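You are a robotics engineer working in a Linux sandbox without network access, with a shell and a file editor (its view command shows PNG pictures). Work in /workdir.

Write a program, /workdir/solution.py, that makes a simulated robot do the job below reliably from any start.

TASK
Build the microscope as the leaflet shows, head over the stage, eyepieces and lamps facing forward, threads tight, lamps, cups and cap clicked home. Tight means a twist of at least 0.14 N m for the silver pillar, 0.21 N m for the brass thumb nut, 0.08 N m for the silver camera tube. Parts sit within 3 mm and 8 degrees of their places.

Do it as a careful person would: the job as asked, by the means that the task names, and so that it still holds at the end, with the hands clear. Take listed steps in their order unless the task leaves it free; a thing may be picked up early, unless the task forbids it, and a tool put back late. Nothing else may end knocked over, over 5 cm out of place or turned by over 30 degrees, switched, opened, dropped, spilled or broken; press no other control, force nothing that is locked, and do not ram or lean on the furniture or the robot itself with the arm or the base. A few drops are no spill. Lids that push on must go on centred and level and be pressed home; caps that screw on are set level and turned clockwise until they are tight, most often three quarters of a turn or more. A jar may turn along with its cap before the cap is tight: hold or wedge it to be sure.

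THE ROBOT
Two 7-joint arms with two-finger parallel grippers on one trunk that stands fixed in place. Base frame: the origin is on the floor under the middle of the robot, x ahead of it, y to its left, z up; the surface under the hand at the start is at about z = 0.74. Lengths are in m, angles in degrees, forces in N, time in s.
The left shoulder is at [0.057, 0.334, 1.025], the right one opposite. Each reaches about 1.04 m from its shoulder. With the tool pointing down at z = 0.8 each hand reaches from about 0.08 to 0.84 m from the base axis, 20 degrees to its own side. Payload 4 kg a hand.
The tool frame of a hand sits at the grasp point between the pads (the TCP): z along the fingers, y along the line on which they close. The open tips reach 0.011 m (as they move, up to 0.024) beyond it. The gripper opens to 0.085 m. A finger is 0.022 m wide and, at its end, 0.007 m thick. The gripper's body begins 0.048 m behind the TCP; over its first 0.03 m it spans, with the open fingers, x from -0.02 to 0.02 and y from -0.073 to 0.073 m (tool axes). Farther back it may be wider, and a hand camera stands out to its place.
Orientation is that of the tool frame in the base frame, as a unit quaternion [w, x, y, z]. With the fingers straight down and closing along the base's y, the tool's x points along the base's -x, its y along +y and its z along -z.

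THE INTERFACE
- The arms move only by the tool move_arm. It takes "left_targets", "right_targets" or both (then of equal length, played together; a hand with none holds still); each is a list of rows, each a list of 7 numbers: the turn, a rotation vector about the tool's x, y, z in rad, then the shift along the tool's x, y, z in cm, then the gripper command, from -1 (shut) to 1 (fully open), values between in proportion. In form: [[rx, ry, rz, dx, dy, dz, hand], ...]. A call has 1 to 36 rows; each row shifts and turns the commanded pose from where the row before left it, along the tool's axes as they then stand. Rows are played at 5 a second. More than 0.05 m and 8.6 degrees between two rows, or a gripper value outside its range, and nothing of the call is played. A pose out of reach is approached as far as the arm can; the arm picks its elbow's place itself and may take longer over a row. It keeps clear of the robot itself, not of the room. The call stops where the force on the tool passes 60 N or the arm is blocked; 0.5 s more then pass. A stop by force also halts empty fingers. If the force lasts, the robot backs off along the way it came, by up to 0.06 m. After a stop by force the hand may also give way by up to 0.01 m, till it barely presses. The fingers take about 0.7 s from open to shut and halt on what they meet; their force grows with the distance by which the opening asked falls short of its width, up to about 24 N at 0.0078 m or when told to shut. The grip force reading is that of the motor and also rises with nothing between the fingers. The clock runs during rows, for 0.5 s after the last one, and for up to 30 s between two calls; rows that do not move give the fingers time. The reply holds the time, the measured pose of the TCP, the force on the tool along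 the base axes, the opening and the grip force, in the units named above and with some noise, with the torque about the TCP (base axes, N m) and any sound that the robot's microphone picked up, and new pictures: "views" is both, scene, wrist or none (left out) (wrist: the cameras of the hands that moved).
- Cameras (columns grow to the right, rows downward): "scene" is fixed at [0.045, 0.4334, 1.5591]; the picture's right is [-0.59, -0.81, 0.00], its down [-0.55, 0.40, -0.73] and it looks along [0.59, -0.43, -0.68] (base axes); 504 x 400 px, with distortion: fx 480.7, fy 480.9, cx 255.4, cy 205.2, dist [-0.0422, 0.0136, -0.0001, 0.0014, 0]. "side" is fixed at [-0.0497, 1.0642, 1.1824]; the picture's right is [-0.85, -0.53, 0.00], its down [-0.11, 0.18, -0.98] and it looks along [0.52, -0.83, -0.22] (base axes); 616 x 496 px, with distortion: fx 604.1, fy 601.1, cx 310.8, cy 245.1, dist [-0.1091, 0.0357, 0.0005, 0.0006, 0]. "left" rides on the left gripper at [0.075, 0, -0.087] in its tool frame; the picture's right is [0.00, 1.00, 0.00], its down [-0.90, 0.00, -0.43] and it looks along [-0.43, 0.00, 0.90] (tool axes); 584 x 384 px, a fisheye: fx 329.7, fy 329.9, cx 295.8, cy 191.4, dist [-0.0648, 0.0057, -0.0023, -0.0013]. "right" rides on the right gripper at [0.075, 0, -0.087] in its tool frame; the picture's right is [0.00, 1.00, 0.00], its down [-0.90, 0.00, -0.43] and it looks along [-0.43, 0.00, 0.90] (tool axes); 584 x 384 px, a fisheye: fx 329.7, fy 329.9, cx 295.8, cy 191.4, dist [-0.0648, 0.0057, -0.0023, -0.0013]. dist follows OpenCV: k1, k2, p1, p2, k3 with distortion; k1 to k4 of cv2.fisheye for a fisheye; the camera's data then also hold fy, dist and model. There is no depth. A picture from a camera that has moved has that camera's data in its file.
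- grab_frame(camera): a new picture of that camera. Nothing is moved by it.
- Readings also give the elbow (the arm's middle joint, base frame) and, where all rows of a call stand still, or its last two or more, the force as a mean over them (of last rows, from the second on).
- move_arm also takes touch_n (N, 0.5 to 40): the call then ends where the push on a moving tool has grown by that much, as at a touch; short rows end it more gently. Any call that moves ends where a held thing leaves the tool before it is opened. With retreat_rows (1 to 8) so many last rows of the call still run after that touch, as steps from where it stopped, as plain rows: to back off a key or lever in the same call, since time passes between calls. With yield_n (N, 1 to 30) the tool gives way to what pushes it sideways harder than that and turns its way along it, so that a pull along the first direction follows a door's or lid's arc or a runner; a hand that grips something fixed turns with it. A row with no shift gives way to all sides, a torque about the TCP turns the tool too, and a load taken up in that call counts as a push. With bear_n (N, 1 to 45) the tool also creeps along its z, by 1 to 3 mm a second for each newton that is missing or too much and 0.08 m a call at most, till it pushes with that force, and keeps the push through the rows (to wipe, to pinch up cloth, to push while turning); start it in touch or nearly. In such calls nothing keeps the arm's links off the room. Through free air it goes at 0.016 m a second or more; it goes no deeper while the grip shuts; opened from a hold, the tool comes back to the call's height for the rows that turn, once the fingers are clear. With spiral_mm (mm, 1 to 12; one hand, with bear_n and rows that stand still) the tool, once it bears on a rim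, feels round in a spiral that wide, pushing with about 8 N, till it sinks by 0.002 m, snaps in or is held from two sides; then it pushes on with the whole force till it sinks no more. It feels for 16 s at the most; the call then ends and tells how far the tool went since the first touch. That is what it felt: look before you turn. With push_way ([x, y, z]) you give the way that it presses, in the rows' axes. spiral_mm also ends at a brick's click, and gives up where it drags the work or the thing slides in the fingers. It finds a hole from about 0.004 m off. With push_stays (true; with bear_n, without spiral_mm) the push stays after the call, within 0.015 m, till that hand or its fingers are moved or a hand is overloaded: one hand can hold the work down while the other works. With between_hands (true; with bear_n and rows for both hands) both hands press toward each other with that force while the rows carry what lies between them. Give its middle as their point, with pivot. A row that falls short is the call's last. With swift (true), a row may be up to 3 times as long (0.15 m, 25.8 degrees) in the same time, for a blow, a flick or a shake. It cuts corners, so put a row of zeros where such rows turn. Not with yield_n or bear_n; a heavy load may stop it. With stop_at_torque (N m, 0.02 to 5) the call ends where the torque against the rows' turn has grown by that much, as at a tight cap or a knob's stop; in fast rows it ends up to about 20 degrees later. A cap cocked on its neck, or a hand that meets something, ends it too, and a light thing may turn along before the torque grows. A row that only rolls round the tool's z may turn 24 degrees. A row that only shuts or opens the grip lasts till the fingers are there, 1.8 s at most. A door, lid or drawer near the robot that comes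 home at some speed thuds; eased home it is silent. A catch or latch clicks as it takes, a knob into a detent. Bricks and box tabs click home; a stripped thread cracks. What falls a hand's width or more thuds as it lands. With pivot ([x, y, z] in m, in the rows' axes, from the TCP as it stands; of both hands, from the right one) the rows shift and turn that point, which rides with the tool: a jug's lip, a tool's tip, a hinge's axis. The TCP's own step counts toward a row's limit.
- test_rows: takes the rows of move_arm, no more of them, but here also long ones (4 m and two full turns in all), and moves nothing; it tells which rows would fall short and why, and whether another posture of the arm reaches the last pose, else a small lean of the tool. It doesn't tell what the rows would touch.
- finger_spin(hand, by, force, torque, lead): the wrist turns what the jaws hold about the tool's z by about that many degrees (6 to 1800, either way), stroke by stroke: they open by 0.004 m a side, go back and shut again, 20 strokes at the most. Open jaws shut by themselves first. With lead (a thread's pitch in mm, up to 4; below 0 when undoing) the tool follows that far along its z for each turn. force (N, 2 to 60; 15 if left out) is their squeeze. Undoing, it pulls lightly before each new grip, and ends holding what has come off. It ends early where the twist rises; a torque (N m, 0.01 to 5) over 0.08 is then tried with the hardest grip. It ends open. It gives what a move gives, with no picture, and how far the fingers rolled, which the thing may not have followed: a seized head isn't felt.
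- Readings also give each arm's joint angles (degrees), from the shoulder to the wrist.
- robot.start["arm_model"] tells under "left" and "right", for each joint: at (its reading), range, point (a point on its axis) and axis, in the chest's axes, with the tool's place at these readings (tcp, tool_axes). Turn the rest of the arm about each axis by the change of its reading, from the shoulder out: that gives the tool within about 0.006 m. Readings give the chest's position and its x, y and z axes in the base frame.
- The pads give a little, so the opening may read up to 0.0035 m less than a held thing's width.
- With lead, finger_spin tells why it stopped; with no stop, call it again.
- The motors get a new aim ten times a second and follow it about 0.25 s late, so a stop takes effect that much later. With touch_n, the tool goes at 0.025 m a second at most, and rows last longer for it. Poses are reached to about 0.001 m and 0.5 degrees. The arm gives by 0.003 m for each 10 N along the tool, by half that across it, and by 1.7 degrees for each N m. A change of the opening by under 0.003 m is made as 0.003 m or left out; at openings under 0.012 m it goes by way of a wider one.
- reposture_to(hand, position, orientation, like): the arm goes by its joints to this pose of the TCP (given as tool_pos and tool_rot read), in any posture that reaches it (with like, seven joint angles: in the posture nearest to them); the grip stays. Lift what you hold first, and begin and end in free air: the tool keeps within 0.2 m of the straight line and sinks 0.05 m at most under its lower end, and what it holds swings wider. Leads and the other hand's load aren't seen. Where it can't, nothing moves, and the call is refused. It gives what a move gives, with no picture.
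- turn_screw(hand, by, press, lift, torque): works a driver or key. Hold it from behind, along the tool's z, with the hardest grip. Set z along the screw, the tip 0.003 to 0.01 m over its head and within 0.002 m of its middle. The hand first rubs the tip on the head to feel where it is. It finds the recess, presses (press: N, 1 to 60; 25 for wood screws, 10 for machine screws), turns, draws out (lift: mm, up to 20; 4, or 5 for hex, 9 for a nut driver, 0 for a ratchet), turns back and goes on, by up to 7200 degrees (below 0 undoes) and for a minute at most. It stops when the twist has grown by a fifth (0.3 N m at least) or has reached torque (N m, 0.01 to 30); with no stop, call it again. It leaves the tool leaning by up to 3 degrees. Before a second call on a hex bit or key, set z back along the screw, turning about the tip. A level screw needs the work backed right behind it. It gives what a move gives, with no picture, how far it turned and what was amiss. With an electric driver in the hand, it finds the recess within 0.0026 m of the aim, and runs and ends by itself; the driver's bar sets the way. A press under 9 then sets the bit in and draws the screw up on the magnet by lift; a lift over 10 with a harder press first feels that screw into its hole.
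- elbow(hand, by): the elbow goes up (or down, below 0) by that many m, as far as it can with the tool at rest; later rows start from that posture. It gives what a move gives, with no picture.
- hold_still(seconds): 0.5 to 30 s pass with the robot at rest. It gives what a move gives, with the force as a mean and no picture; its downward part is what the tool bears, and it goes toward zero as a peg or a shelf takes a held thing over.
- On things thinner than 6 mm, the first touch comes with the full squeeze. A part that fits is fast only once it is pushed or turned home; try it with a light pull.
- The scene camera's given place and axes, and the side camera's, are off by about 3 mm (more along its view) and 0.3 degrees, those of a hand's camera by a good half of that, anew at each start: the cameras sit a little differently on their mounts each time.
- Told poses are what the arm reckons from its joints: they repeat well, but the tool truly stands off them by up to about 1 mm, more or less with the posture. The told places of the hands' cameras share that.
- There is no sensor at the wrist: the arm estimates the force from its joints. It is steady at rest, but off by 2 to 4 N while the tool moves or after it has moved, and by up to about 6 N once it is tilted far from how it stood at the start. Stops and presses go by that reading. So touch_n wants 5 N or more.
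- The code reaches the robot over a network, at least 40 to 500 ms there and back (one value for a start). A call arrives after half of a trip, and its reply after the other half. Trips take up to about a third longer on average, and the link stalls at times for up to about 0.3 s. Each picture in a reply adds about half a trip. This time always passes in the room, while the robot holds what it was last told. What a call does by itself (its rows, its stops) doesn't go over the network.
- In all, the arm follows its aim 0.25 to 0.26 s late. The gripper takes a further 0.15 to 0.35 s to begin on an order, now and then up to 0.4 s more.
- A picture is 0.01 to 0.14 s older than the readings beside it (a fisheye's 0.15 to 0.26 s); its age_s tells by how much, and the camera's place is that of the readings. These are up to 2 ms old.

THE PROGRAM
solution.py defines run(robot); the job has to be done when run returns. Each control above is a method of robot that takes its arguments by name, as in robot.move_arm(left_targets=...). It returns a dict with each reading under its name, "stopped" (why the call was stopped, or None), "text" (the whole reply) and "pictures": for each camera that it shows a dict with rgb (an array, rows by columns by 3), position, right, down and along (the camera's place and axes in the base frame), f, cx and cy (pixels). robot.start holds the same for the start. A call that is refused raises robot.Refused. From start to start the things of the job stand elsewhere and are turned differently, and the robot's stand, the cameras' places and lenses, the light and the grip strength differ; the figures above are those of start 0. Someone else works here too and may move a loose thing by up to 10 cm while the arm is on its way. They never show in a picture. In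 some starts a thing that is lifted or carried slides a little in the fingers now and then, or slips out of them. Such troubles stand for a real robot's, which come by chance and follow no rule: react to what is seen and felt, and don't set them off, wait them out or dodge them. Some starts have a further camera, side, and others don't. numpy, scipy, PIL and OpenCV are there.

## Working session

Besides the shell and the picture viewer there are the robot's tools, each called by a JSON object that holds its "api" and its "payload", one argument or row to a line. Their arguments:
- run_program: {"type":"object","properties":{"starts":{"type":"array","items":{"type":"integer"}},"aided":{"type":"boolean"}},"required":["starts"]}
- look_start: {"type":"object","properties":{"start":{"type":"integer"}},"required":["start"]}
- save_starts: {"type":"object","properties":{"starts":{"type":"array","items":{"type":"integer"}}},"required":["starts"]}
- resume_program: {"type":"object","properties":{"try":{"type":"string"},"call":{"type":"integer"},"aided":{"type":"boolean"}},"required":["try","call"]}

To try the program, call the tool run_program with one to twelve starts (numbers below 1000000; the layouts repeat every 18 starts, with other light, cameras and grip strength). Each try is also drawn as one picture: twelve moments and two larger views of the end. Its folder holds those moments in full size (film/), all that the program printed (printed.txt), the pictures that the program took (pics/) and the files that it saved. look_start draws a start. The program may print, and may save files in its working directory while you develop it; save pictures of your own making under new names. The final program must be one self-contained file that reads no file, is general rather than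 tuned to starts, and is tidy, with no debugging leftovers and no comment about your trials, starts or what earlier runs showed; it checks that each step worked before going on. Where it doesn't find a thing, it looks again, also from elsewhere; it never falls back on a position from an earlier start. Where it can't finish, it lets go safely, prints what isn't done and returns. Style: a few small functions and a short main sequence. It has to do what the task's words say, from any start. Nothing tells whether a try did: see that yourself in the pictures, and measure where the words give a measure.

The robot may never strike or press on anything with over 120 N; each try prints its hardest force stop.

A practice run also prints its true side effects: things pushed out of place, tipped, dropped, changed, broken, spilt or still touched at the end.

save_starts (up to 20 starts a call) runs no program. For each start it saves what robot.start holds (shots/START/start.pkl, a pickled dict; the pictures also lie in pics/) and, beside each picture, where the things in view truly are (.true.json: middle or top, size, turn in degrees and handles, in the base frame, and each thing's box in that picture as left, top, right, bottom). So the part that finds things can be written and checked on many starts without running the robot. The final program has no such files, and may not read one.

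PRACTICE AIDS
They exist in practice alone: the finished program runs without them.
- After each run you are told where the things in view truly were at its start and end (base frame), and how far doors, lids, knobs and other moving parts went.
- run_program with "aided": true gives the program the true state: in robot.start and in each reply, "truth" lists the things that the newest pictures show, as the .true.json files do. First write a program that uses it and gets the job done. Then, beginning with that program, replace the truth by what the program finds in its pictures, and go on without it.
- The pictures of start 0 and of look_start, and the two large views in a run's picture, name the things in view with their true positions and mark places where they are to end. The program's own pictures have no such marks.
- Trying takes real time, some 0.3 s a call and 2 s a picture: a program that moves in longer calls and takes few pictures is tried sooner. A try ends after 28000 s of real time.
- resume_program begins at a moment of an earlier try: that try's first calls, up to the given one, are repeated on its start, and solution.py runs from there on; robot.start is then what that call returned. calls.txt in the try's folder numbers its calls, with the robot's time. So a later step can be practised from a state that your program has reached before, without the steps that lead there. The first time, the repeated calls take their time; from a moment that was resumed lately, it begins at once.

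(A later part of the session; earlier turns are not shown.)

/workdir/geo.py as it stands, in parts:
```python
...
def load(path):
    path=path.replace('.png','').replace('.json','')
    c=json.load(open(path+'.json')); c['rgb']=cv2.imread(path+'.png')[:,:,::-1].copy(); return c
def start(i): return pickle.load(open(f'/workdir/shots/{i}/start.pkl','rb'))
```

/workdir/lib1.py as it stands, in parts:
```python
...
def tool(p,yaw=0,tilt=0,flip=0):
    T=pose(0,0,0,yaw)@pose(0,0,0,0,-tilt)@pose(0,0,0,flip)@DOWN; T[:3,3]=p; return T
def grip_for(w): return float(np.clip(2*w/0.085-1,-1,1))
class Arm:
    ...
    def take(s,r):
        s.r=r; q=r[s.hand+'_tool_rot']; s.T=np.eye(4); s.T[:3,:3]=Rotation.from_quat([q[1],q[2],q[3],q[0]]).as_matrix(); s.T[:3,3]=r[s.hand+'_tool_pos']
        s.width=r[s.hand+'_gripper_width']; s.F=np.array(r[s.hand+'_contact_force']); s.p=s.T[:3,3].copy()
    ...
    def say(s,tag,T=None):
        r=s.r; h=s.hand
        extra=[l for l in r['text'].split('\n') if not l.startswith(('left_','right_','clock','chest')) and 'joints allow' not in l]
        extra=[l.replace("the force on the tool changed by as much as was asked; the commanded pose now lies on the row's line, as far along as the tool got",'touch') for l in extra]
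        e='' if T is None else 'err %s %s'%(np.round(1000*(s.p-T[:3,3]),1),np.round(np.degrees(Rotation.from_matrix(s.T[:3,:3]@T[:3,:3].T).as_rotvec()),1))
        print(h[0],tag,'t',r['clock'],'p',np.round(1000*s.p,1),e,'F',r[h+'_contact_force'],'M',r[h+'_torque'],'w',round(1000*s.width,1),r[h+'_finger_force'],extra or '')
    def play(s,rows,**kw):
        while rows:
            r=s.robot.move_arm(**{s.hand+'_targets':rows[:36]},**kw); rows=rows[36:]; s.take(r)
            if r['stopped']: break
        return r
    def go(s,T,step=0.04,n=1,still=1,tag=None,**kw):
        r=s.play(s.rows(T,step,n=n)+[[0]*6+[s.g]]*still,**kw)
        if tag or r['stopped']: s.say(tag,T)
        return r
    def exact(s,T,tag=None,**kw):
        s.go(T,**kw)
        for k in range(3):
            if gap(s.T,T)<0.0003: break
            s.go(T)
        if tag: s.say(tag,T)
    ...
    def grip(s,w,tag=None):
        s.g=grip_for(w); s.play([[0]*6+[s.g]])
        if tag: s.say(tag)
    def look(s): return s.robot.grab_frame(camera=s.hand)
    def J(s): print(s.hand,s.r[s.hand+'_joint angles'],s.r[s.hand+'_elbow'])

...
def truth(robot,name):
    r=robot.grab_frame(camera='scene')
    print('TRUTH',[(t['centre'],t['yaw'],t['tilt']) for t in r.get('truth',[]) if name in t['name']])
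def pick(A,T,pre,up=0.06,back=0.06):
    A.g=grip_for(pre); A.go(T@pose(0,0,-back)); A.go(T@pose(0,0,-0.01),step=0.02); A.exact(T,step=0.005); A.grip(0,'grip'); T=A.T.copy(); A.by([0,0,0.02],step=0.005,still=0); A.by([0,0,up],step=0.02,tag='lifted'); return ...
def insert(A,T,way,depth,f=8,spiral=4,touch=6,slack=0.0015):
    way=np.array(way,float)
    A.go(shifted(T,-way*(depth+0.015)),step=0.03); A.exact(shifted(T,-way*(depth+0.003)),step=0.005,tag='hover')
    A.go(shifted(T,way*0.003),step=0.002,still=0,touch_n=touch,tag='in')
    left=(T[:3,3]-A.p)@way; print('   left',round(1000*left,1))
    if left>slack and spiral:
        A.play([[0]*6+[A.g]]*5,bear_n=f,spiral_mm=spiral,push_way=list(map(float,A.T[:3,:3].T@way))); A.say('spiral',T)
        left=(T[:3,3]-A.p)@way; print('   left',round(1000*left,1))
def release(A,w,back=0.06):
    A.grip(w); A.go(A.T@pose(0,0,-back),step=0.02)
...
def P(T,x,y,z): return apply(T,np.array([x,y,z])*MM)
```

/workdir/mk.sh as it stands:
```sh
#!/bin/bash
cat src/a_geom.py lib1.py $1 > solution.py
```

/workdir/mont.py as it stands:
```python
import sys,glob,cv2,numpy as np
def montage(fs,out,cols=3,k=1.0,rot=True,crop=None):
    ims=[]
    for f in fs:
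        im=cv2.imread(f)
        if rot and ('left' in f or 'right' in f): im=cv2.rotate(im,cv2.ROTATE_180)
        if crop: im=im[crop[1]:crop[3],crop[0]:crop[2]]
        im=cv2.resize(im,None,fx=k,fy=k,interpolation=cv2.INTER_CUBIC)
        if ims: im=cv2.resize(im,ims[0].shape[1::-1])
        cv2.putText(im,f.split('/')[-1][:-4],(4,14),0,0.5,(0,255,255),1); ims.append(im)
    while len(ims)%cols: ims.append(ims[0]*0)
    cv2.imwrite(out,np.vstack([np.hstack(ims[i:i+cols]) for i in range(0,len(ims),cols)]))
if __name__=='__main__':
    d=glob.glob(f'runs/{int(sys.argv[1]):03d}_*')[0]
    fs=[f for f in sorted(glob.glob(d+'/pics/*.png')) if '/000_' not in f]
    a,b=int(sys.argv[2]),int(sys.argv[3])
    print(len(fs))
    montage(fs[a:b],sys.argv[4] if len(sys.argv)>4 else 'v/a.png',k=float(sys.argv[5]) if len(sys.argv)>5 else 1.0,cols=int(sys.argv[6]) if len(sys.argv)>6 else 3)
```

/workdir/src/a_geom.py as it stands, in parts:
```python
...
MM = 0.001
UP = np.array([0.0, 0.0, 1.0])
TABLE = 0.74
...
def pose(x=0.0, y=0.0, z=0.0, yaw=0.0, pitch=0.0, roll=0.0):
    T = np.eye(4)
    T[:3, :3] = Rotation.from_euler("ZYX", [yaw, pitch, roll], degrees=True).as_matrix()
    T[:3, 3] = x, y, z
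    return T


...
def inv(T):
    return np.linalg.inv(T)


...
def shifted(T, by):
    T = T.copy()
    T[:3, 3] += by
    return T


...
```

View /workdir/v/a.png

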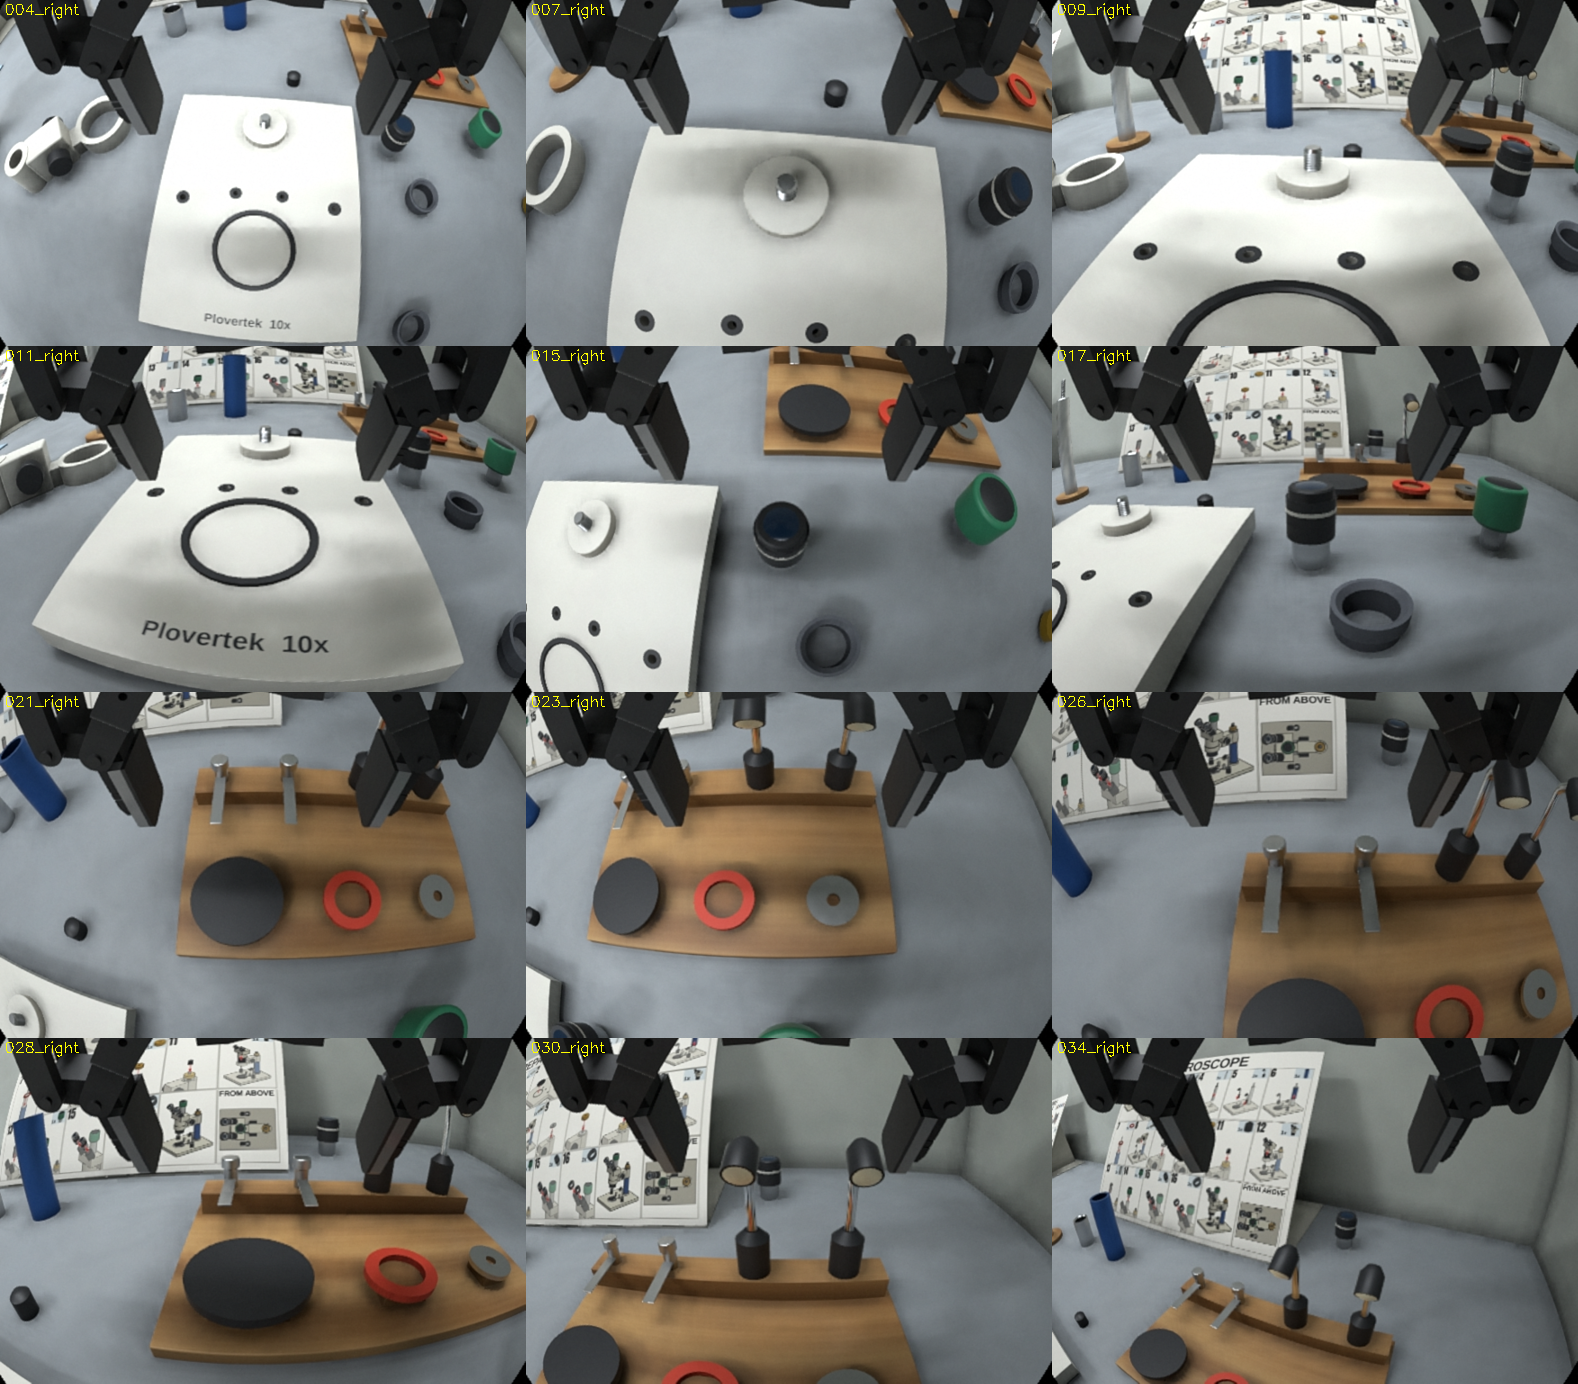

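```bash
cd /workdir; python mont.py 4 12 25 v/b.png 0.9 3; python -c "
import pickle,json
s=pickle.load(open('shots/0/start.pkl','rb'))
for k,v in s.items():
    if k=='pictures':
        for c,p in v.items(): print(c,{a:(b if a!='rgb' else b.shape) for a,b in p.items()})
    else: print(k,repr(v)[:1800])
"
```

```text
25
stopped None
text 'clock: 0.0\nleft_tool_pos: [0.5173, 0.2967, 1.0097]\nleft_tool_rot: [0.0, 0.001, 1.0, 0.0]\nleft_contact_force: [0.0, 0.0, 0.0]\nleft_torque: [0.0, 0.0, 0.0]\nleft_gripper_width: 0.0852\nleft_finger_force: 0.1\nleft_joint angles: [-35.3, 40.3, -72.8, 84.0, 38.5, 83.7, 142.4]\nleft_elbow: [0.2728, 0.492, 1.3501]\nright_tool_pos: [0.5017, -0.2102, 0.9976]\nright_tool_rot: [0.0, -0.002, 1.0, 0.0]\nright_contact_force: [0.0, 0.0, 0.0]\nright_torque: [0.0, 0.0, 0.0]\nright_gripper_width: 0.0852\nright_finger_force: 0.1\nright_joint angles: [-19.3, 33.6, -57.4, 85.8, 28.7, 76.4, 139.7]\nright_elbow: [0.273, -0.4141, 1.3781]\nchest position: [0.0001, -0.0002, 1.0248]\nchest axes: [[1.0, -0.0002, 0.0], [0.0002, 1.0, 0.0], [0.0, 0.0, 1.0]]'
clock 0.0
left_tool_pos [0.5173, 0.2967, 1.0097]
left_tool_rot [0.0, 0.001, 1.0, 0.0]
left_contact_force [0.0, 0.0, 0.0]
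left_torque [0.0, 0.0, 0.0]
left_gripper_width 0.0852
left_finger_force 0.1
left_joint angles [-35.3, 40.3, -72.8, 84.0, 38.5, 83.7, 142.4]
left_elbow [0.2728, 0.492, 1.3501]
right_tool_pos [0.5017, -0.2102, 0.9976]
right_tool_rot [0.0, -0.002, 1.0, 0.0]
right_contact_force [0.0, 0.0, 0.0]
right_torque [0.0, 0.0, 0.0]
right_gripper_width 0.0852
right_finger_force 0.1
right_joint angles [-19.3, 33.6, -57.4, 85.8, 28.7, 76.4, 139.7]
right_elbow [0.273, -0.4141, 1.3781]
chest position [0.0001, -0.0002, 1.0248]
chest axes [[1.0, -0.0002, 0.0], [0.0002, 1.0, 0.0], [0.0, 0.0, 1.0]]
scene {'position': array([0.045 , 0.4334, 1.5591]), 'right': array([-0.5909, -0.8068,  0.    ]), 'down': array([-0.5492,  0.4022, -0.7326]), 'along': array([ 0.591 , -0.4328, -0.6807]), 'f': 480.7, 'cx': 255.4, 'cy': 205.2, 'fy': 480.9, 'dist': array([-0.0422,  0.0136, -0.0001,  0.0014,  0.    ]), 'model': 'radial', 'age_s': 0.04, 'rgb': (400, 504, 3)}
right {'position': array([ 0.4264, -0.2109,  1.0849]), 'right': array([-4.7e-03,  1.0e+00, -1.0e-04]), 'down': array([0.9025, 0.0043, 0.4306]), 'along': array([ 0.4306,  0.0019, -0.9025]), 'f': 329.7, 'cx': 295.8, 'cy': 191.4, 'fy': 329.9, 'dist': array([-0.0648,  0.0057, -0.0023, -0.0013]), 'model': 'fisheye', 'age_s': 0.21, 'rgb': (384, 584, 3)}
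left {'position': array([0.4425, 0.2974, 1.0978]), 'right': array([9.e-04, 1.e+00, 1.e-04]), 'down': array([ 9.021e-01, -8.000e-04,  4.316e-01]), 'along': array([ 4.316e-01, -3.000e-04, -9.021e-01]), 'f': 329.7, 'cx': 295.8, 'cy': 191.4, 'fy': 329.9, 'dist': array([-0.0648,  0.0057, -0.0023, -0.0013]), 'model': 'fisheye', 'age_s': 0.222, 'rgb': (384, 584, 3)}
side {'position': array([-0.0497,  1.0642,  1.1824]), 'right': array([-0.8494, -0.5278,  0.    ]), 'down': array([-0.1146,  0.1845, -0.9761]), 'along': array([ 0.5152, -0.8291, -0.2172]), 'f': 604.1, 'cx': 310.8, 'cy': 245.1, 'fy': 601.1, 'dist': array([-0.1091,  0.0357,  0.0005,  0.0006,  0.    ]), 'model': 'radial', 'age_s': 0.055, 'rgb': (496, 616, 3)}
arm_model {'left': {'at': [-35.25, 40.28, -72.84, 83.96, 38.46, 83.68, 142.37], 'range': [[-175.0, 175.0], [-126.0, 126.0], [-175.0, 175.0], [2.0, 145.0], [-175.0, 175.0], [-117.0, 117.0], [-175.0, 175.0]], 'point': [[0.06, 0.33, -0.1284], [0.0569, 0.3344, 0.0], [0.1643, 0.4181, 0.1605], [0.2726, 0.4924, 0.3249], [0.4339, 0.3616, 0.3061], [0.5172, 0.2971, 0.2945], [0.5172, 0.297, 0.127]], 'axis': [[0.0, 0.0, -1.0], [-0.5772, 0.8166, 0.0], [0.5279, 0.3732, 0.7629], [0.4249, 0.6617, -0.6177], [0.7868, -0.6074, -0.1095], [0.6112, 0.7915, 0.0007], [0.0009, 0.0003, -1.0]], 'slides': [False, False, False, False, False, False, False], 'tcp': [0.5173, 0.297, -0.015], 'tool_axes': [[-1.0, 0.0008, -0.0009], [0.0008, 1.0, 0.0003], [0.0009, 0.0003, -1.0]]}, 'right': {'at': [-19.34, 33.63, -57.44, 85.78, 28.7, 76.36, 139.71], 'range': [[-175.0, 175.0], [-126.0, 126.0], [-175.0, 175.0], [2.0, 145.0], [-175.0, 175.0], [-117.0, 117.0], [-175.0, 175.0]], 'point': [[0.06, -0.33, -0.1284], [0.0582, -0.3351, 0.0], [0.1661, -0.3797, 0.1752], [0.2729, -0.4135, 0.3533], [0.4238, -0.2772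, 0.3071], [0.5019, -0.2101, 0.2821], [0.5017, -0.21, 0.1146]], 'axis': [[0.0, 0.0, 1.0], [0.3311, 0.9436, 0.0], [-0.5226, 0.1834, -0.8326], [-0.484, 0.7401, 0.4669], [-0.7384, -0.6317, 0.236], [-0.65, 0.7599, 0.0003], [0.0003, -0.0001, 1.0]], 'slides': [False, False, False, False, False, False, False], 'tcp': [0.5017, -0.21, -0.0274], 'tool_axes': [[-1.0, -0.0044, 0.0003], [-0.0044, 1.0, 0.0001], [-0.0003, 0.0001, -1.0]]}}
```

View /workdir/v/b.png

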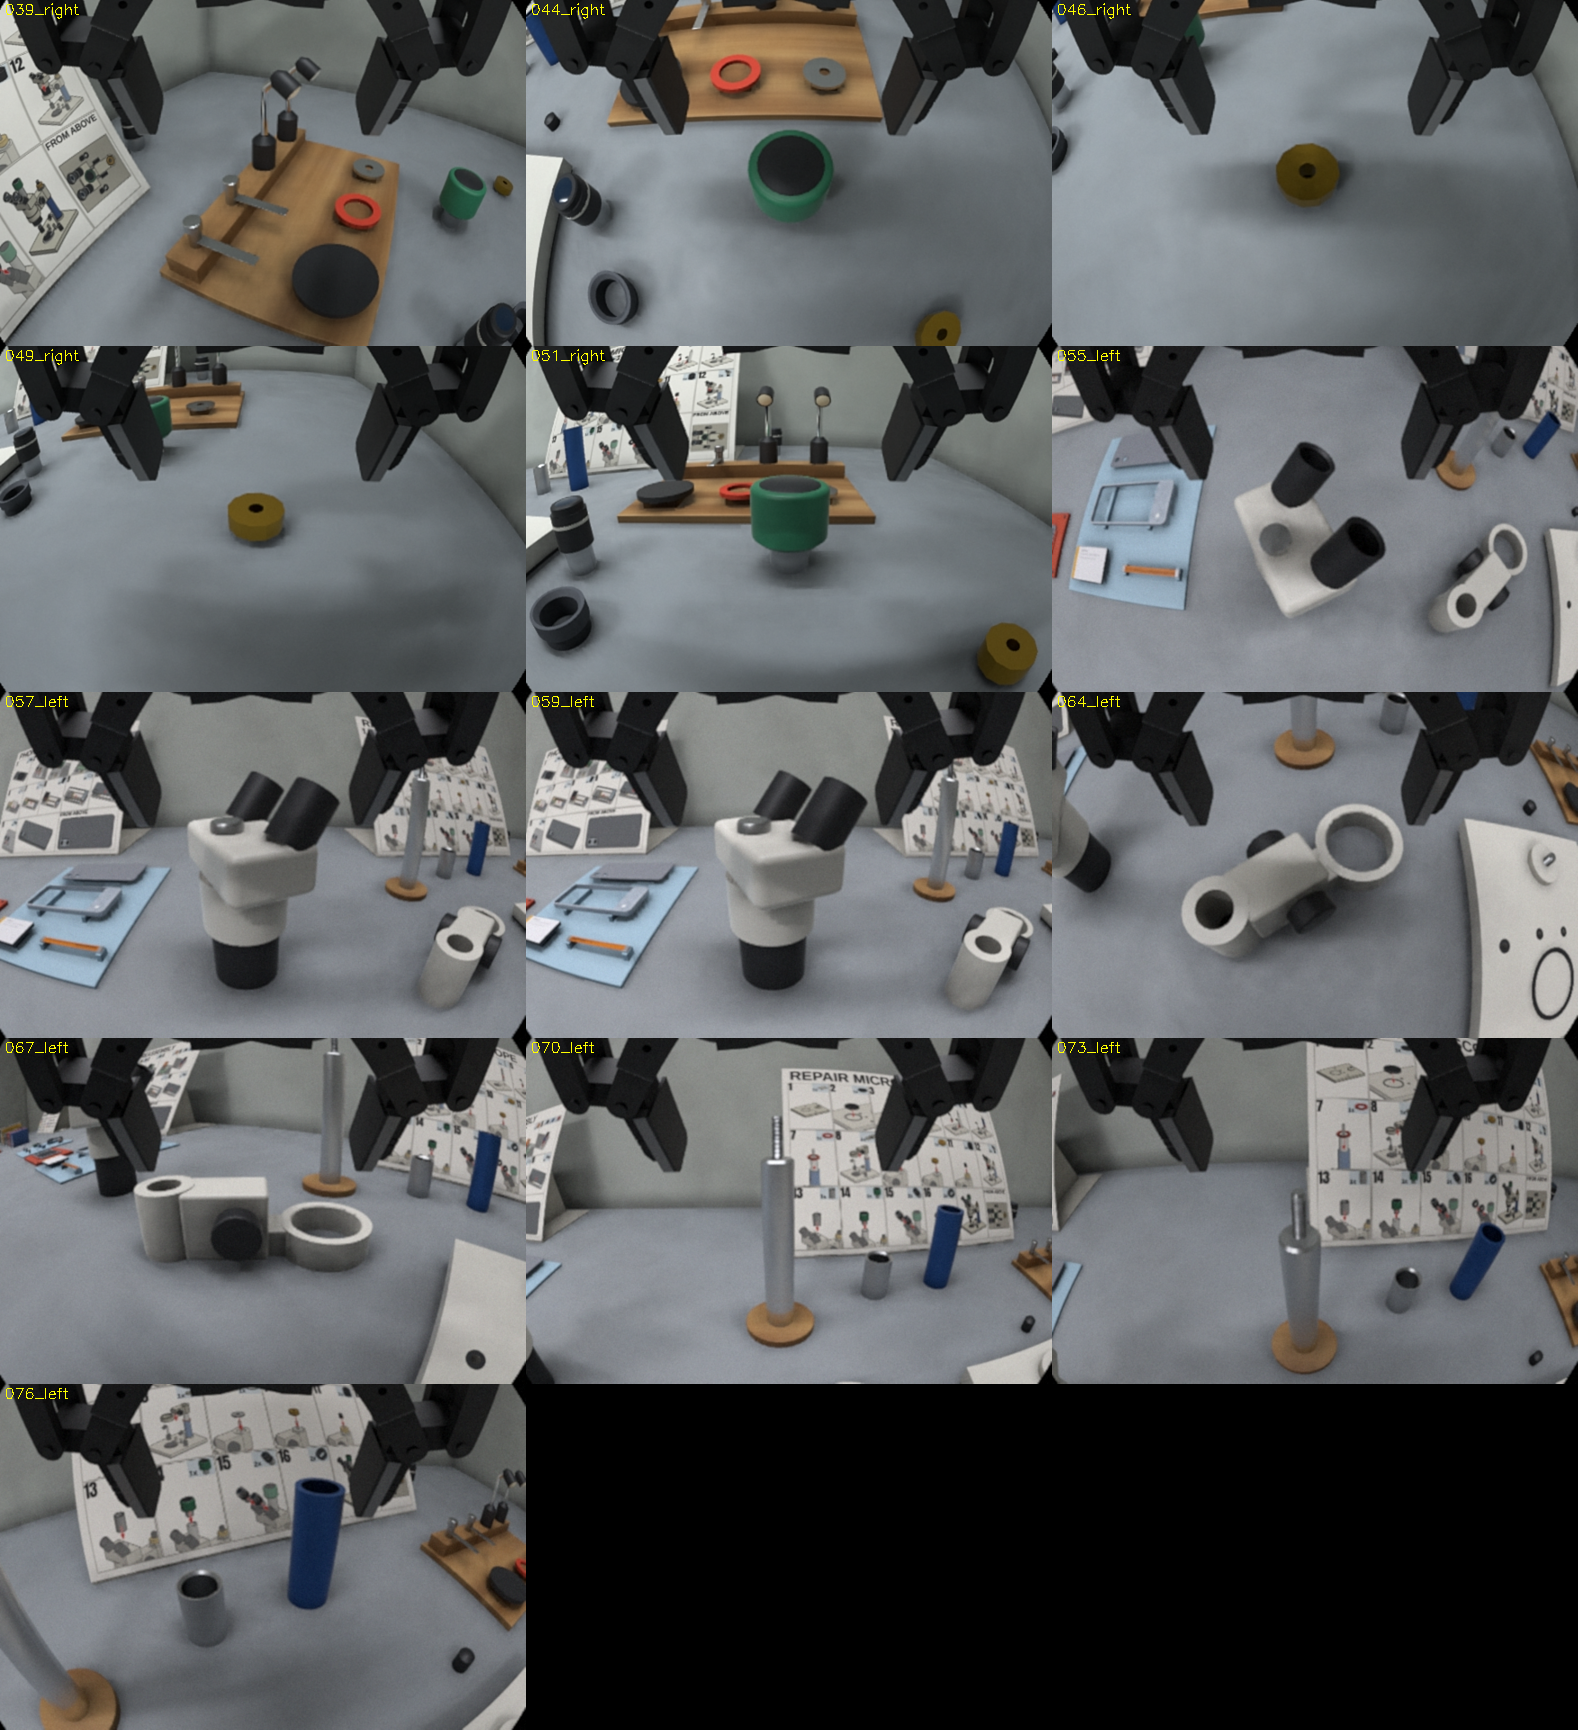

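```bash
cd /workdir; tail -4 runs/006_start9/calls.txt | cut -c1-300
cat >> lib1.py <<'EOF'
def press(A,way,forces,rows=6):
    for f in forces:
        A.play([[0]*6+[A.g]]*rows,bear_n=f,push_way=list(map(float,A.T[:3,:3].T@np.array(way,float)))) if False else A.play([[0]*6+[A.g]]*rows,bear_n=f)
        A.say('press %g'%f)
def push(A,way,dist,forces):
    for f in forces:
        A.go(shifted(A.T,np.array(way)*dist),step=0.001,still=0,touch_n=f,tag='push %g'%f)
B=pose(.4753,-.0361,TABLE,176.9)
EOF
cat > e3.py <<'EOF'
def run(robot):
    L,R=Arm(robot,'left'),Arm(robot,'right'); L.g=grip_for(0.04)
    L.by([0,0,0.09],step=0.02); L.go(tool([0.5,0.3,1.05],30))
    for ty,by in ((20,-66),(80,66)):
        print('lamp')
        T=tool(P(TR,-95+17,ty,24+88),0)
        R.go(shifted(T,[-0.03,0,0.12]))
        pick(R,T,0.035,back=0.05); R.look()
        G=B@pose(0,by*MM,.022)@inv(TR@pose(-.095,ty*MM,.024))@T
        R.by([0,0,0.07]); R.go(shifted(G,[0,0,0.15]))
        insert(R,G,-UP,0.010,spiral=0); R.look(); truth(robot,'lamp')
        push(R,-UP,0.012,(12,20,30)); truth(robot,'lamp')
        release(R,0.035,0.15); R.look(); truth(robot,'lamp')
    R.go(tool([0.5,-0.3,1.05],-30))
    print('sleeve')
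    T=tool([0.756,-0.005,TABLE+.1],0,40)
    L.go(shifted(T,[-0.05,0,0.2])); L.J()
    pick(L,T,0.06,up=0.18); L.look(); L.J()
    G=tool(P(B,-75,0,130),-35,40); L.go(shifted(G,[0,0,0.2])); L.J()
    L.exact(shifted(G,[0,0,0.155]),step=0.01); L.look()
    L.go(shifted(G,[0,0,0.13]),step=0.002,touch_n=6,tag='enter'); L.look()
    L.go(shifted(G,[0,0,-0.003]),step=0.004,touch_n=6,tag='down'); L.look(); truth(robot,'sleeve'); truth(robot,'base')
EOF
./mk.sh e3.py
```

```text
86 197.2 s grab_frame
87 264.2 s finger_spin
88 264.3 s grab_frame
89 264.5 s grab_frame
```

{"api": "resume_program", "payload": {
  "try": "006_start9",
  "call": 89,
  "aided": true
}}

```text
start 9: the program ran to its end; ended at 391 s after 81 calls; force stops 0; side effects: sc sleeve is still touched; picture: runs/007_start9/film.png
truly, at the start (base frame, m): microscope base middle [0.475, -0.039, 0.761], turned -95.0 degrees; black stage plate middle [0.658, -0.205, 0.759], turned -90.0 degrees; stage clip middle [0.733, -0.19, 0.768], turned -90.0 degrees; stage clip middle [0.733, -0.24, 0.768], turned -90.0 degrees; blue spacer sleeve middle [0.756, -0.005, 0.787], turned -141.0 degrees; red thrust ring middle [0.658, -0.28, 0.758], turned -90.0 degrees; focus arm middle [0.543, 0.183, 0.765], turned 34.0 degrees; steel washer middle [0.658, -0.35, 0.757], turned -90.0 degrees; microscope head middle [0.558, 0.391, 0.818], turned 26.0 degrees; green eyepiece camera middle [0.56, -0.322, 0.766], turned 58.0 degrees; eyepiece middle [0.543, -0.179, 0.765], turned -91.0 degrees; eyepiece middle [0.929, -0.3, 0.765], turned 45.0 degrees; spot lamp middle [0.743, -0.3, 0.805], turned -90.0 degrees; spot lamp middle [0.743, -0.36, 0.805], turned -90.0 degrees; silver pillar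 middle [0.697, 0.185, 0.837], turned -94.0 degrees; brass thumb nut middle [0.461, -0.418, 0.747], turned 111.0 degrees
truly, at the end (base frame, m): microscope base middle [0.475, -0.036, 0.761], turned -93.0 degrees; black stage plate middle [0.435, -0.034, 0.765], turned -93.0 degrees; stage clip middle [0.465, -0.016, 0.766], turned -93.0 degrees; stage clip middle [0.462, -0.055, 0.766], turned -94.0 degrees; blue spacer sleeve middle [0.551, -0.041, 0.818], turned -176.0 degrees; red thrust ring middle [0.658, -0.28, 0.758], turned -90.0 degrees; focus arm middle [0.543, 0.183, 0.765], turned 34.0 degrees; steel washer middle [0.658, -0.35, 0.757], turned -90.0 degrees; microscope head middle [0.558, 0.391, 0.818], turned 26.0 degrees; green eyepiece camera middle [0.56, -0.322, 0.766], turned 58.0 degrees; eyepiece middle [0.543, -0.179, 0.765], turned -91.0 degrees; eyepiece middle [0.929, -0.3, 0.765], turned 45.0 degrees; spot lamp middle [0.47, 0.02, 0.773], turned -130.0 degrees; spot lamp middle [0.461, -0.102, 0.804], turned -93.0 degrees; silver pillar middle [0.55, -0.041, 0.859], turned -88.0 degrees; brass thumb nut middle [0.461, -0.418, 0.747], turned 111.0 degrees
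 20 t 305.5 p [460.8  33.1 842.4] err [0.  1.3 4. ] [ 0.2 -0.3  0. ] F [-1.3, 3.6, 6.9] M [-0.3, -0.09, -0.11] w 17.7 27.8 
r push 30 t 308.7 p [461.9  32.5 832. ] err [ 1.1 -0.6  1.6] [-0.3 -0.2  0.1] F [-2.1, 3.2, 6.4] M [-0.52, -0.28, -0.02] w 18.0 27.9 
TRUTH [([0.48, 0.013, 0.798], -119.0, 36), ([0.743, -0.359, 0.805], -90.0, 0)]
TRUTH [([0.47, 0.02, 0.773], -130.0, 76), ([0.743, -0.359, 0.805], -90.0, 0)]
lamp
r grip t 325.1 p [ 736.5 -359.9  851.2]  F [-0.5, 0.6, -2.6] M [-0.01, 0.02, -0.14] w 17.7 27.9 
r lifted t 328.3 p [ 736.9 -359.4  931.8] err [ 0.3 -0.5  0.7] [0. 0. 0.] F [-0.7, 1.6, -1.2] M [-0.29, -0.05, -0.38] w 17.7 27.6 
r hover t 340.2 p [ 455.  -101.   863.7] err [0.2 0.1 0.7] [ 0.2 -0.   0.1] F [-1.1, 0.2, -1.5] M [-0.08, -0.16, -0.19] w 17.7 27.7 
r in t 342.8 p [ 454.3 -101.2  850.4] err [-0.5 -0.1  3.4] [ 0.2 -0.1  0.1] F [-1.3, 0.9, -0.4] M [-0.21, -0.18, -0.12] w 17.7 26.9 ['stopped in row 9 (right hand): touch']
   left 0.4
TRUTH [([0.47, 0.02, 0.773], -130.0, 76), ([0.461, -0.101, 0.805], -93.0, 0)]
r push 12 t 345.6 p [ 454.6 -100.7  850.4] err [ 0.3  0.5 12. ] [-0.5  0.  -0. ] F [-0.7, 0.6, -0.7] M [-0.03, -0.03, -0.18] w 17.7 27.8 ['stopped in row 9 (right hand): touch']
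r push 20 t 348.6 p [ 454.8 -101.2  849.5] err [ 0.2 -0.5 11.1] [ 0.1 -0.   0. ] F [0.7, -0.6, -1.3] M [0.03, 0.01, -0.15] w 17.7 27.9 ['heard: snap', 'stopped in row 12 (right hand): touch']
r push 30 t 351.8 p [ 454.7 -101.1  849.4] err [-0.1  0.1 11.9] [0. 0. 0.] F [-3.2, -4.3, 21.9] M [-0.12, 0.21, -0.15] w 17.7 27.5 
TRUTH [([0.47, 0.02, 0.773], -130.0, 76), ([0.461, -0.102, 0.804], -93.0, 0)]
TRUTH [([0.47, 0.02, 0.773], -130.0, 76), ([0.461, -0.102, 0.804], -93.0, 0)]
sleeve
left [22.6, 40.4, -28.5, 67.2, 55.6, 54.3, 114.3] [0.3119, 0.2319, 1.347]
l grip t 370.7 p [755.8  -5.3 839.4]  F [2.0, 0.1, 1.8] M [0.14, 0.55, 0.18] w 33.2 27.5 
l lifted t 374.9 p [ 757.    -4.8 1038.8] err [ 0.1  0.3 -0.3] [ 0.  -0.1  0. ] F [1.2, 0.2, 0.7] M [0.01, 0.52, 0.06] w 33.2 27.7 
left [21.3, 46.7, -30.2, 55.8, 55.4, 56.7, 121.3] [0.3461, 0.2249, 1.316]
left [2.7, 25.1, -51.2, 93.6, 45.5, 36.2, 141.0] [0.2341, 0.329, 1.408]
l enter t 382.5 p [ 550.8  -40.9 1000.1] err [ 0.6 -0.7  0.1] [ 0.1  0.2 -0.2] F [0.7, -1.9, 1.0] M [-0.03, 0.56, -0.02] w 33.2 27.8 
l down t 390.3 p [551.  -41.  869.6] err [ 0.8 -0.8  2.6] [-0.1  0.  -0.2] F [0.2, -0.8, 5.6] M [0.02, 0.9, -0.05] w 33.2 27.9 
TRUTH [([0.551, -0.041, 0.818], -176.0, 0)]
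TRUTH [([0.475, -0.036, 0.761], -93.0, 0)]
```

```bash
cd /workdir; ls runs; head -22 runs/007_start9/printed.txt | cut -c1-250; python mont.py 7 0 40 v/a.png 0.7 4; ls runs/007_start9/pics | head -60 | tr '\n' ' '
```

```text
002_start4
003_start4
004_start9
005_start9
006_start9
007_start9
lamp
r grip t 279.4 p [ 737.1 -299.2  851.5]  F [0.5, 1.4, -1.2] M [-0.3, 0.16, -0.15] w 18.0 27.9 
r lifted t 282.4 p [ 737.2 -298.9  931.7] err [0.9 0.  0.1] [-0.1  0.5 -0. ] F [-1.2, 0.6, 0.3] M [-0.06, -0.16, -0.21] w 18.0 27.3 
r hover t 296.6 p [462.3  30.7 862.9] err [ 0.4 -0.  -0.1] [ 0.2 -0.3 -0.3] F [-1.7, 0.6, -0.8] M [-0.17, -0.21, -0.19] w 17.7 27.8 
r in t 298.9 p [461.7  31.2 851.9] err [-0.2  0.5  4.9] [-0.1  0.2  0.2] F [-0.4, 0.8, -1.5] M [-0.16, 0.08, -0.14] w 17.7 27.8 ['stopped in row 8 (right hand): touch']
   left 1.9
TRUTH [([0.473, 0.02, 0.809], -104.0, 17), ([0.743, -0.359, 0.805], -90.0, 0)]
r push 12 t 302.2 p [460.8  31.8 850.4] err [-0.9  0.6 10.5] [-0.1 -0.1  0. ] F [-0.5, 0.3, -0.3] M [-0.08, 0.05, -0.23] w 17.7 28.0 ['stopped in row 12 (right hand): touch']
r push 20 t 305.5 p [460.8  33.1 842.4] err [0.  1.3 4. ] [ 0.2 -0.3  0. ] F [-1.3, 3.6, 6.9] M [-0.3, -0.09, -0.11] w 17.7 27.8 
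r push 30 t 308.7 p [461.9  32.5 832. ] err [ 1.1 -0.6  1.6] [-0.3 -0.2  0.1] F [-2.1, 3.2, 6.4] M [-0.52, -0.28, -0.02] w 18.0 27.9 
TRUTH [([0.48, 0.013, 0.798], -119.0, 36), ([0.743, -0.359, 0.805], -90.0, 0)]
TRUTH [([0.47, 0.02, 0.773], -130.0, 76), ([0.743, -0.359, 0.805], -90.0, 0)]
lamp
r grip t 325.1 p [ 736.5 -359.9  851.2]  F [-0.5, 0.6, -2.6] M [-0.01, 0.02, -0.14] w 17.7 27.9 
r lifted t 328.3 p [ 736.9 -359.4  931.8] err [ 0.3 -0.5  0.7] [0. 0. 0.] F [-0.7, 1.6, -1.2] M [-0.29, -0.05, -0.38] w 17.7 27.6 
r hover t 340.2 p [ 455.  -101.   863.7] err [0.2 0.1 0.7] [ 0.2 -0.   0.1] F [-1.1, 0.2, -1.5] M [-0.08, -0.16, -0.19] w 17.7 27.7 
r in t 342.8 p [ 454.3 -101.2  850.4] err [-0.5 -0.1  3.4] [ 0.2 -0.1  0.1] F [-1.3, 0.9, -0.4] M [-0.21, -0.18, -0.12] w 17.7 26.9 ['stopped in row 9 (right hand): touch']
   left 0.4
TRUTH [([0.47, 0.02, 0.773], -130.0, 76), ([0.461, -0.101, 0.805], -93.0, 0)]
r push 12 t 345.6 p [ 454.6 -100.7  850.4] err [ 0.3  0.5 12. ] [-0.5  0.  -0. ] F [-0.7, 0.6, -0.7] M [-0.03, -0.03, -0.18] w 17.7 27.8 ['stopped in row 9 (right hand): touch']
r push 20 t 348.6 p [ 454.8 -101.2  849.5] err [ 0.2 -0.5 11.1] [ 0.1 -0.   0. ] F [0.7, -0.6, -1.3] M [0.03, 0.01, -0.15] w 17.7 27.9 ['heard: snap', 'stopped in row 12 (right hand): touch']
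r push 30 t 351.8 p [ 454.7 -101.1  849.4] err [-0.1  0.1 11.9] [0. 0. 0.] F [-3.2, -4.3, 21.9] M [-0.12, 0.21, -0.15] w 17.7 27.5 
19
111_scene.json 111_scene.png 125_right.json 125_right.png 135_right.json 135_right.png 136_scene.json 136_scene.png 140_scene.json 140_scene.png 143_right.json 143_right.png 144_scene.json 144_scene.png 155_right.json 155_right.png 165_right.json 165_right.png 166_scene.json 166_scene.png 170_scene.json 170_scene.png 173_right.json 173_right.png 174_scene.json 174_scene.png 186_left.json 186_left.png 190_left.json 190_left.png 192_left.json 192_left.png 194_left.json 194_left.png 195_scene.json 195_scene.png 196_scene.json 196_scene.png 
```

View /workdir/v/a.png

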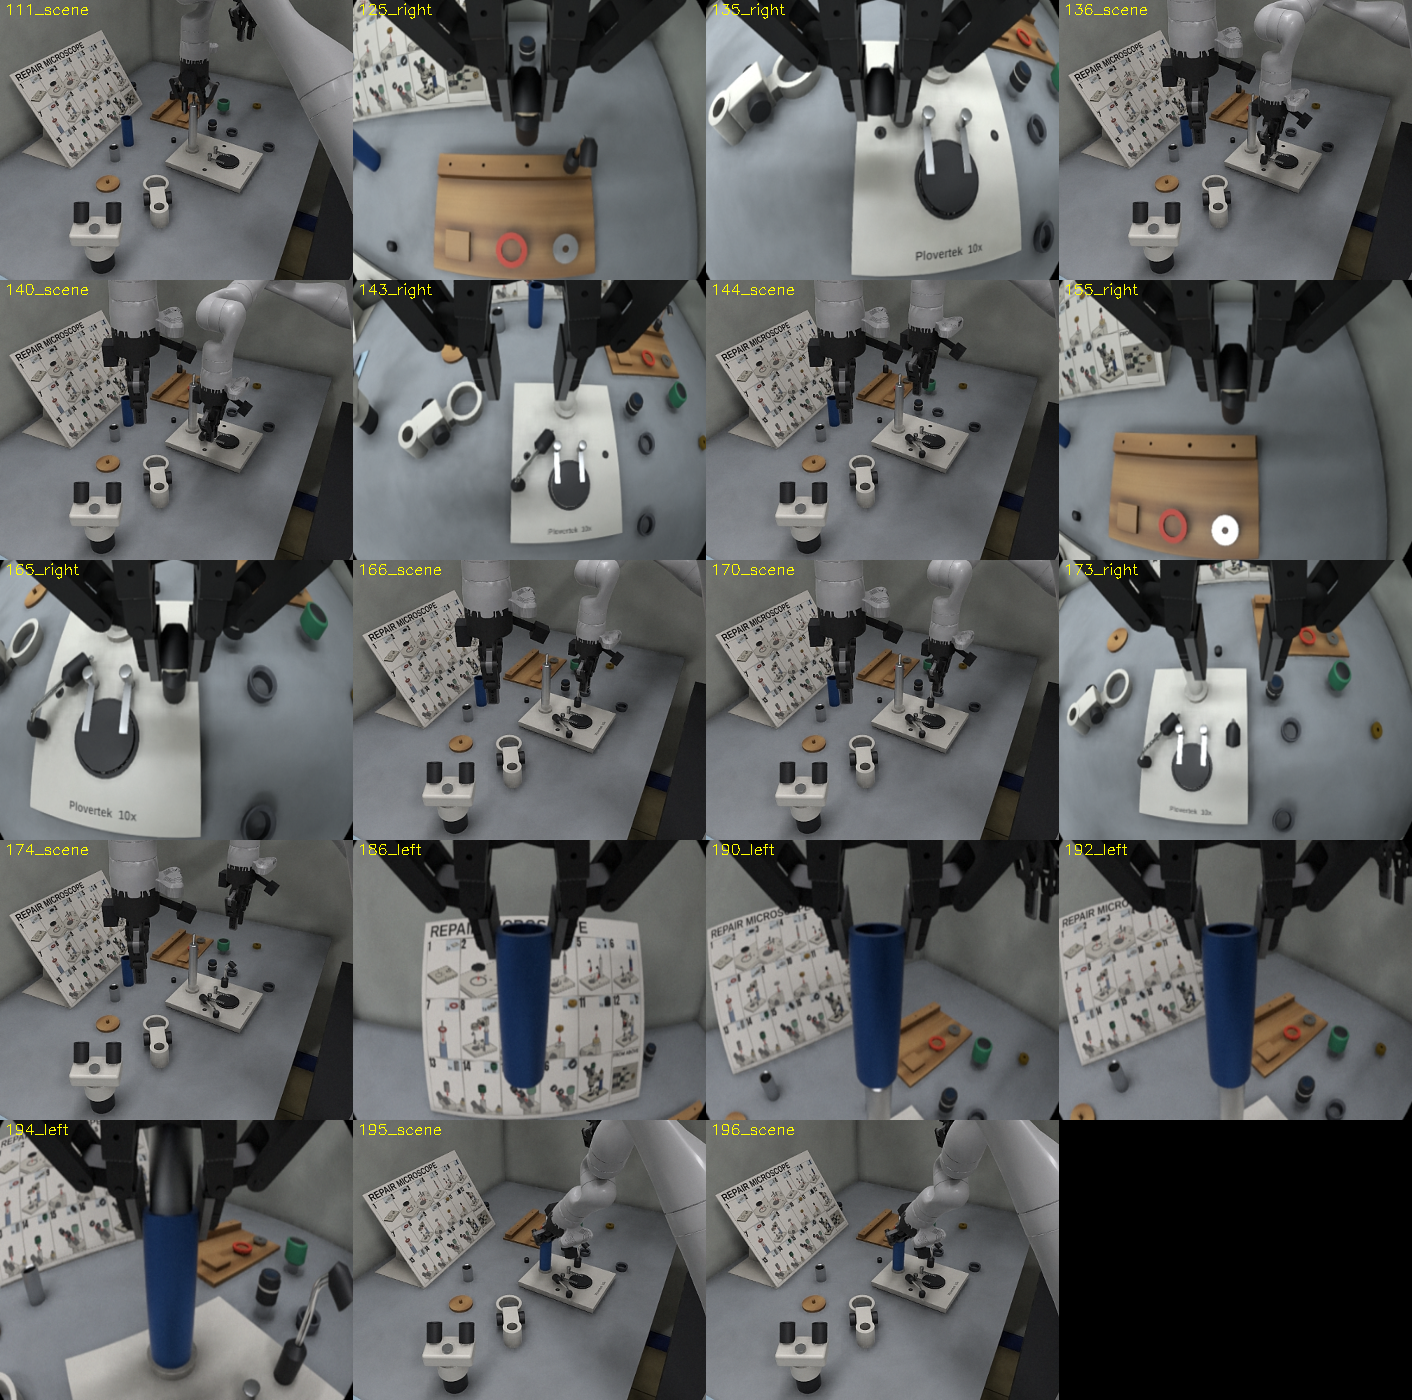

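```bash
cd /workdir; python -c "
import mont
mont.montage(['runs/007_start9/pics/%s_right.png'%k for k in (125,155,135,165)],'v/a.png',cols=4,k=2.4,crop=(220,40,370,260))"
```

```text
(no output)
```

View /workdir/v/a.png

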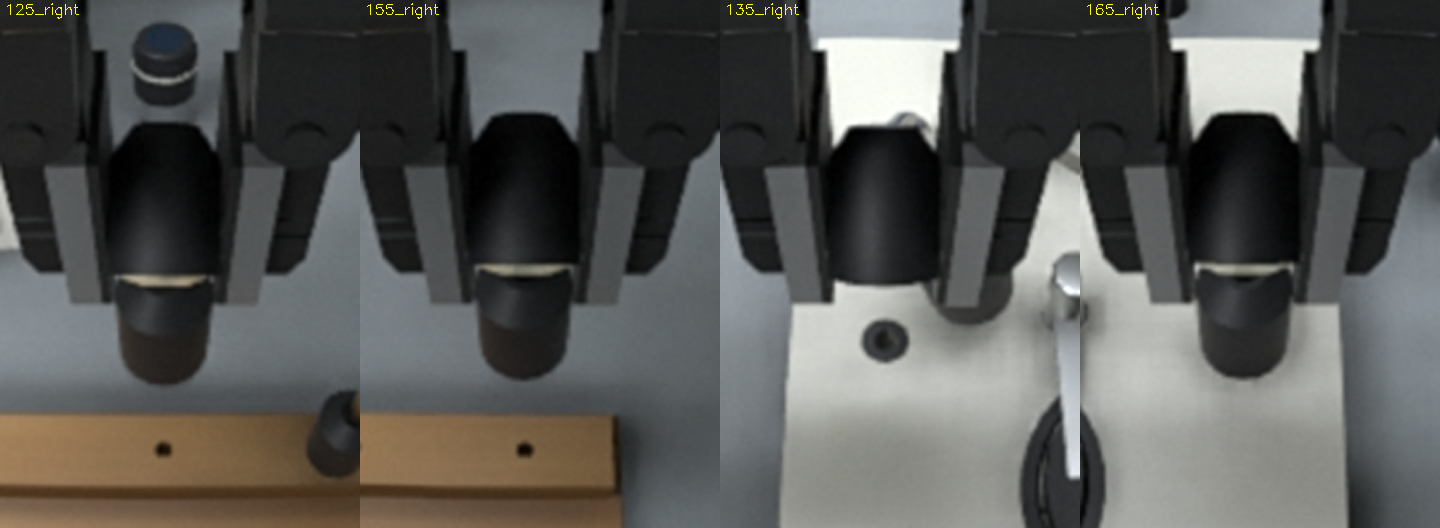

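```bash
cd /workdir; tail -1 runs/007_start9/calls.txt
cat >> lib1.py <<'EOF'
def over(A,G,z=1.06):
    A.go(shifted(A.T,[0,0,max(0,z-A.p[2])])); A.go(shifted(G,[0,0,z-G[2,3]]))
EOF
cat > e4.py <<'EOF'
def run(robot):
    L,R=Arm(robot,'left'),Arm(robot,'right'); L.g=-1; R.g=grip_for(0.035)
    L.grip(0.05); L.go(L.T@pose(0,0,-0.08),step=0.02); over(L,tool([0.5,0.3,1.05],30))
    print('ring')
    T=tool(P(TR,0,0,14+22.5),0); over(R,T,0.95); pick(R,T,0.056); R.look()
    G=tool(P(B,-75,0,125+20.5),0); over(R,G,1.02); R.exact(shifted(G,[0,0,0.057]),step=0.01); R.look()
    R.go(shifted(G,[0,0,0.0]),step=0.002,touch_n=6,still=0,tag='down'); R.look(); truth(robot,'ring')
    R.grip(0.05,'open'); truth(robot,'ring'); R.by([0,0,0.1],step=0.02); R.look(); over(R,tool([0.5,-0.3,1.05],-30))
    print('arm')
    A0=pose(.5069,.2365,TABLE,-55.8)
    T=tool(P(A0,52,0,26),124.2); L.go(tool([0.5,0.25,1.0],124.2)); over(L,T,0.92); L.J(); pick(L,T,0.085); L.look()
    G=B@pose(-.075,0,.129)@inv(A0)@T; over(L,G,1.0); L.say('over'); truth(robot,'focus'); L.exact(shifted(G,[0,0,0.053]),step=0.01); L.look()
    insert(L,G,-UP,0.049); L.look(); truth(robot,'focus'); release(L,0.085,0.1); truth(robot,'focus'); L.look(); over(L,tool([0.5,0.3,1.05],30))
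    print('washer')
    T=tool(P(TR,0,70,15.5+23.2),0); over(R,T,0.95); pick(R,T,0.05); R.look()
    G=tool(P(B,-75,0,179+22.7),0); over(R,G,1.02); insert(R,G,-UP,0.029); R.look(); truth(robot,'washer'); release(R,0.045); truth(robot,'washer')
    print('nut')
    T=tool([.4613,-.4177,TABLE+.003+.0234],0); over(R,T,1.0); pick(R,T,0.05); R.look()
    G=tool(P(B,-75,0,182+26.4),-90); over(R,G,1.02); insert(R,G,-UP,0.026); R.look(); truth(robot,'nut')
    R.grip(0.045); truth(robot,'nut')
    for k in range(5):
        r=robot.finger_spin(hand='right',by=1800,force=30,torque=0.3,lead=1.5); R.take(r); R.say('spin')
        truth(robot,'nut'); truth(robot,'focus'); truth(robot,'base')
        if r['stopped']: break
    R.look()
EOF
./mk.sh e4.py
```

```text
170 390.8 s grab_frame
```

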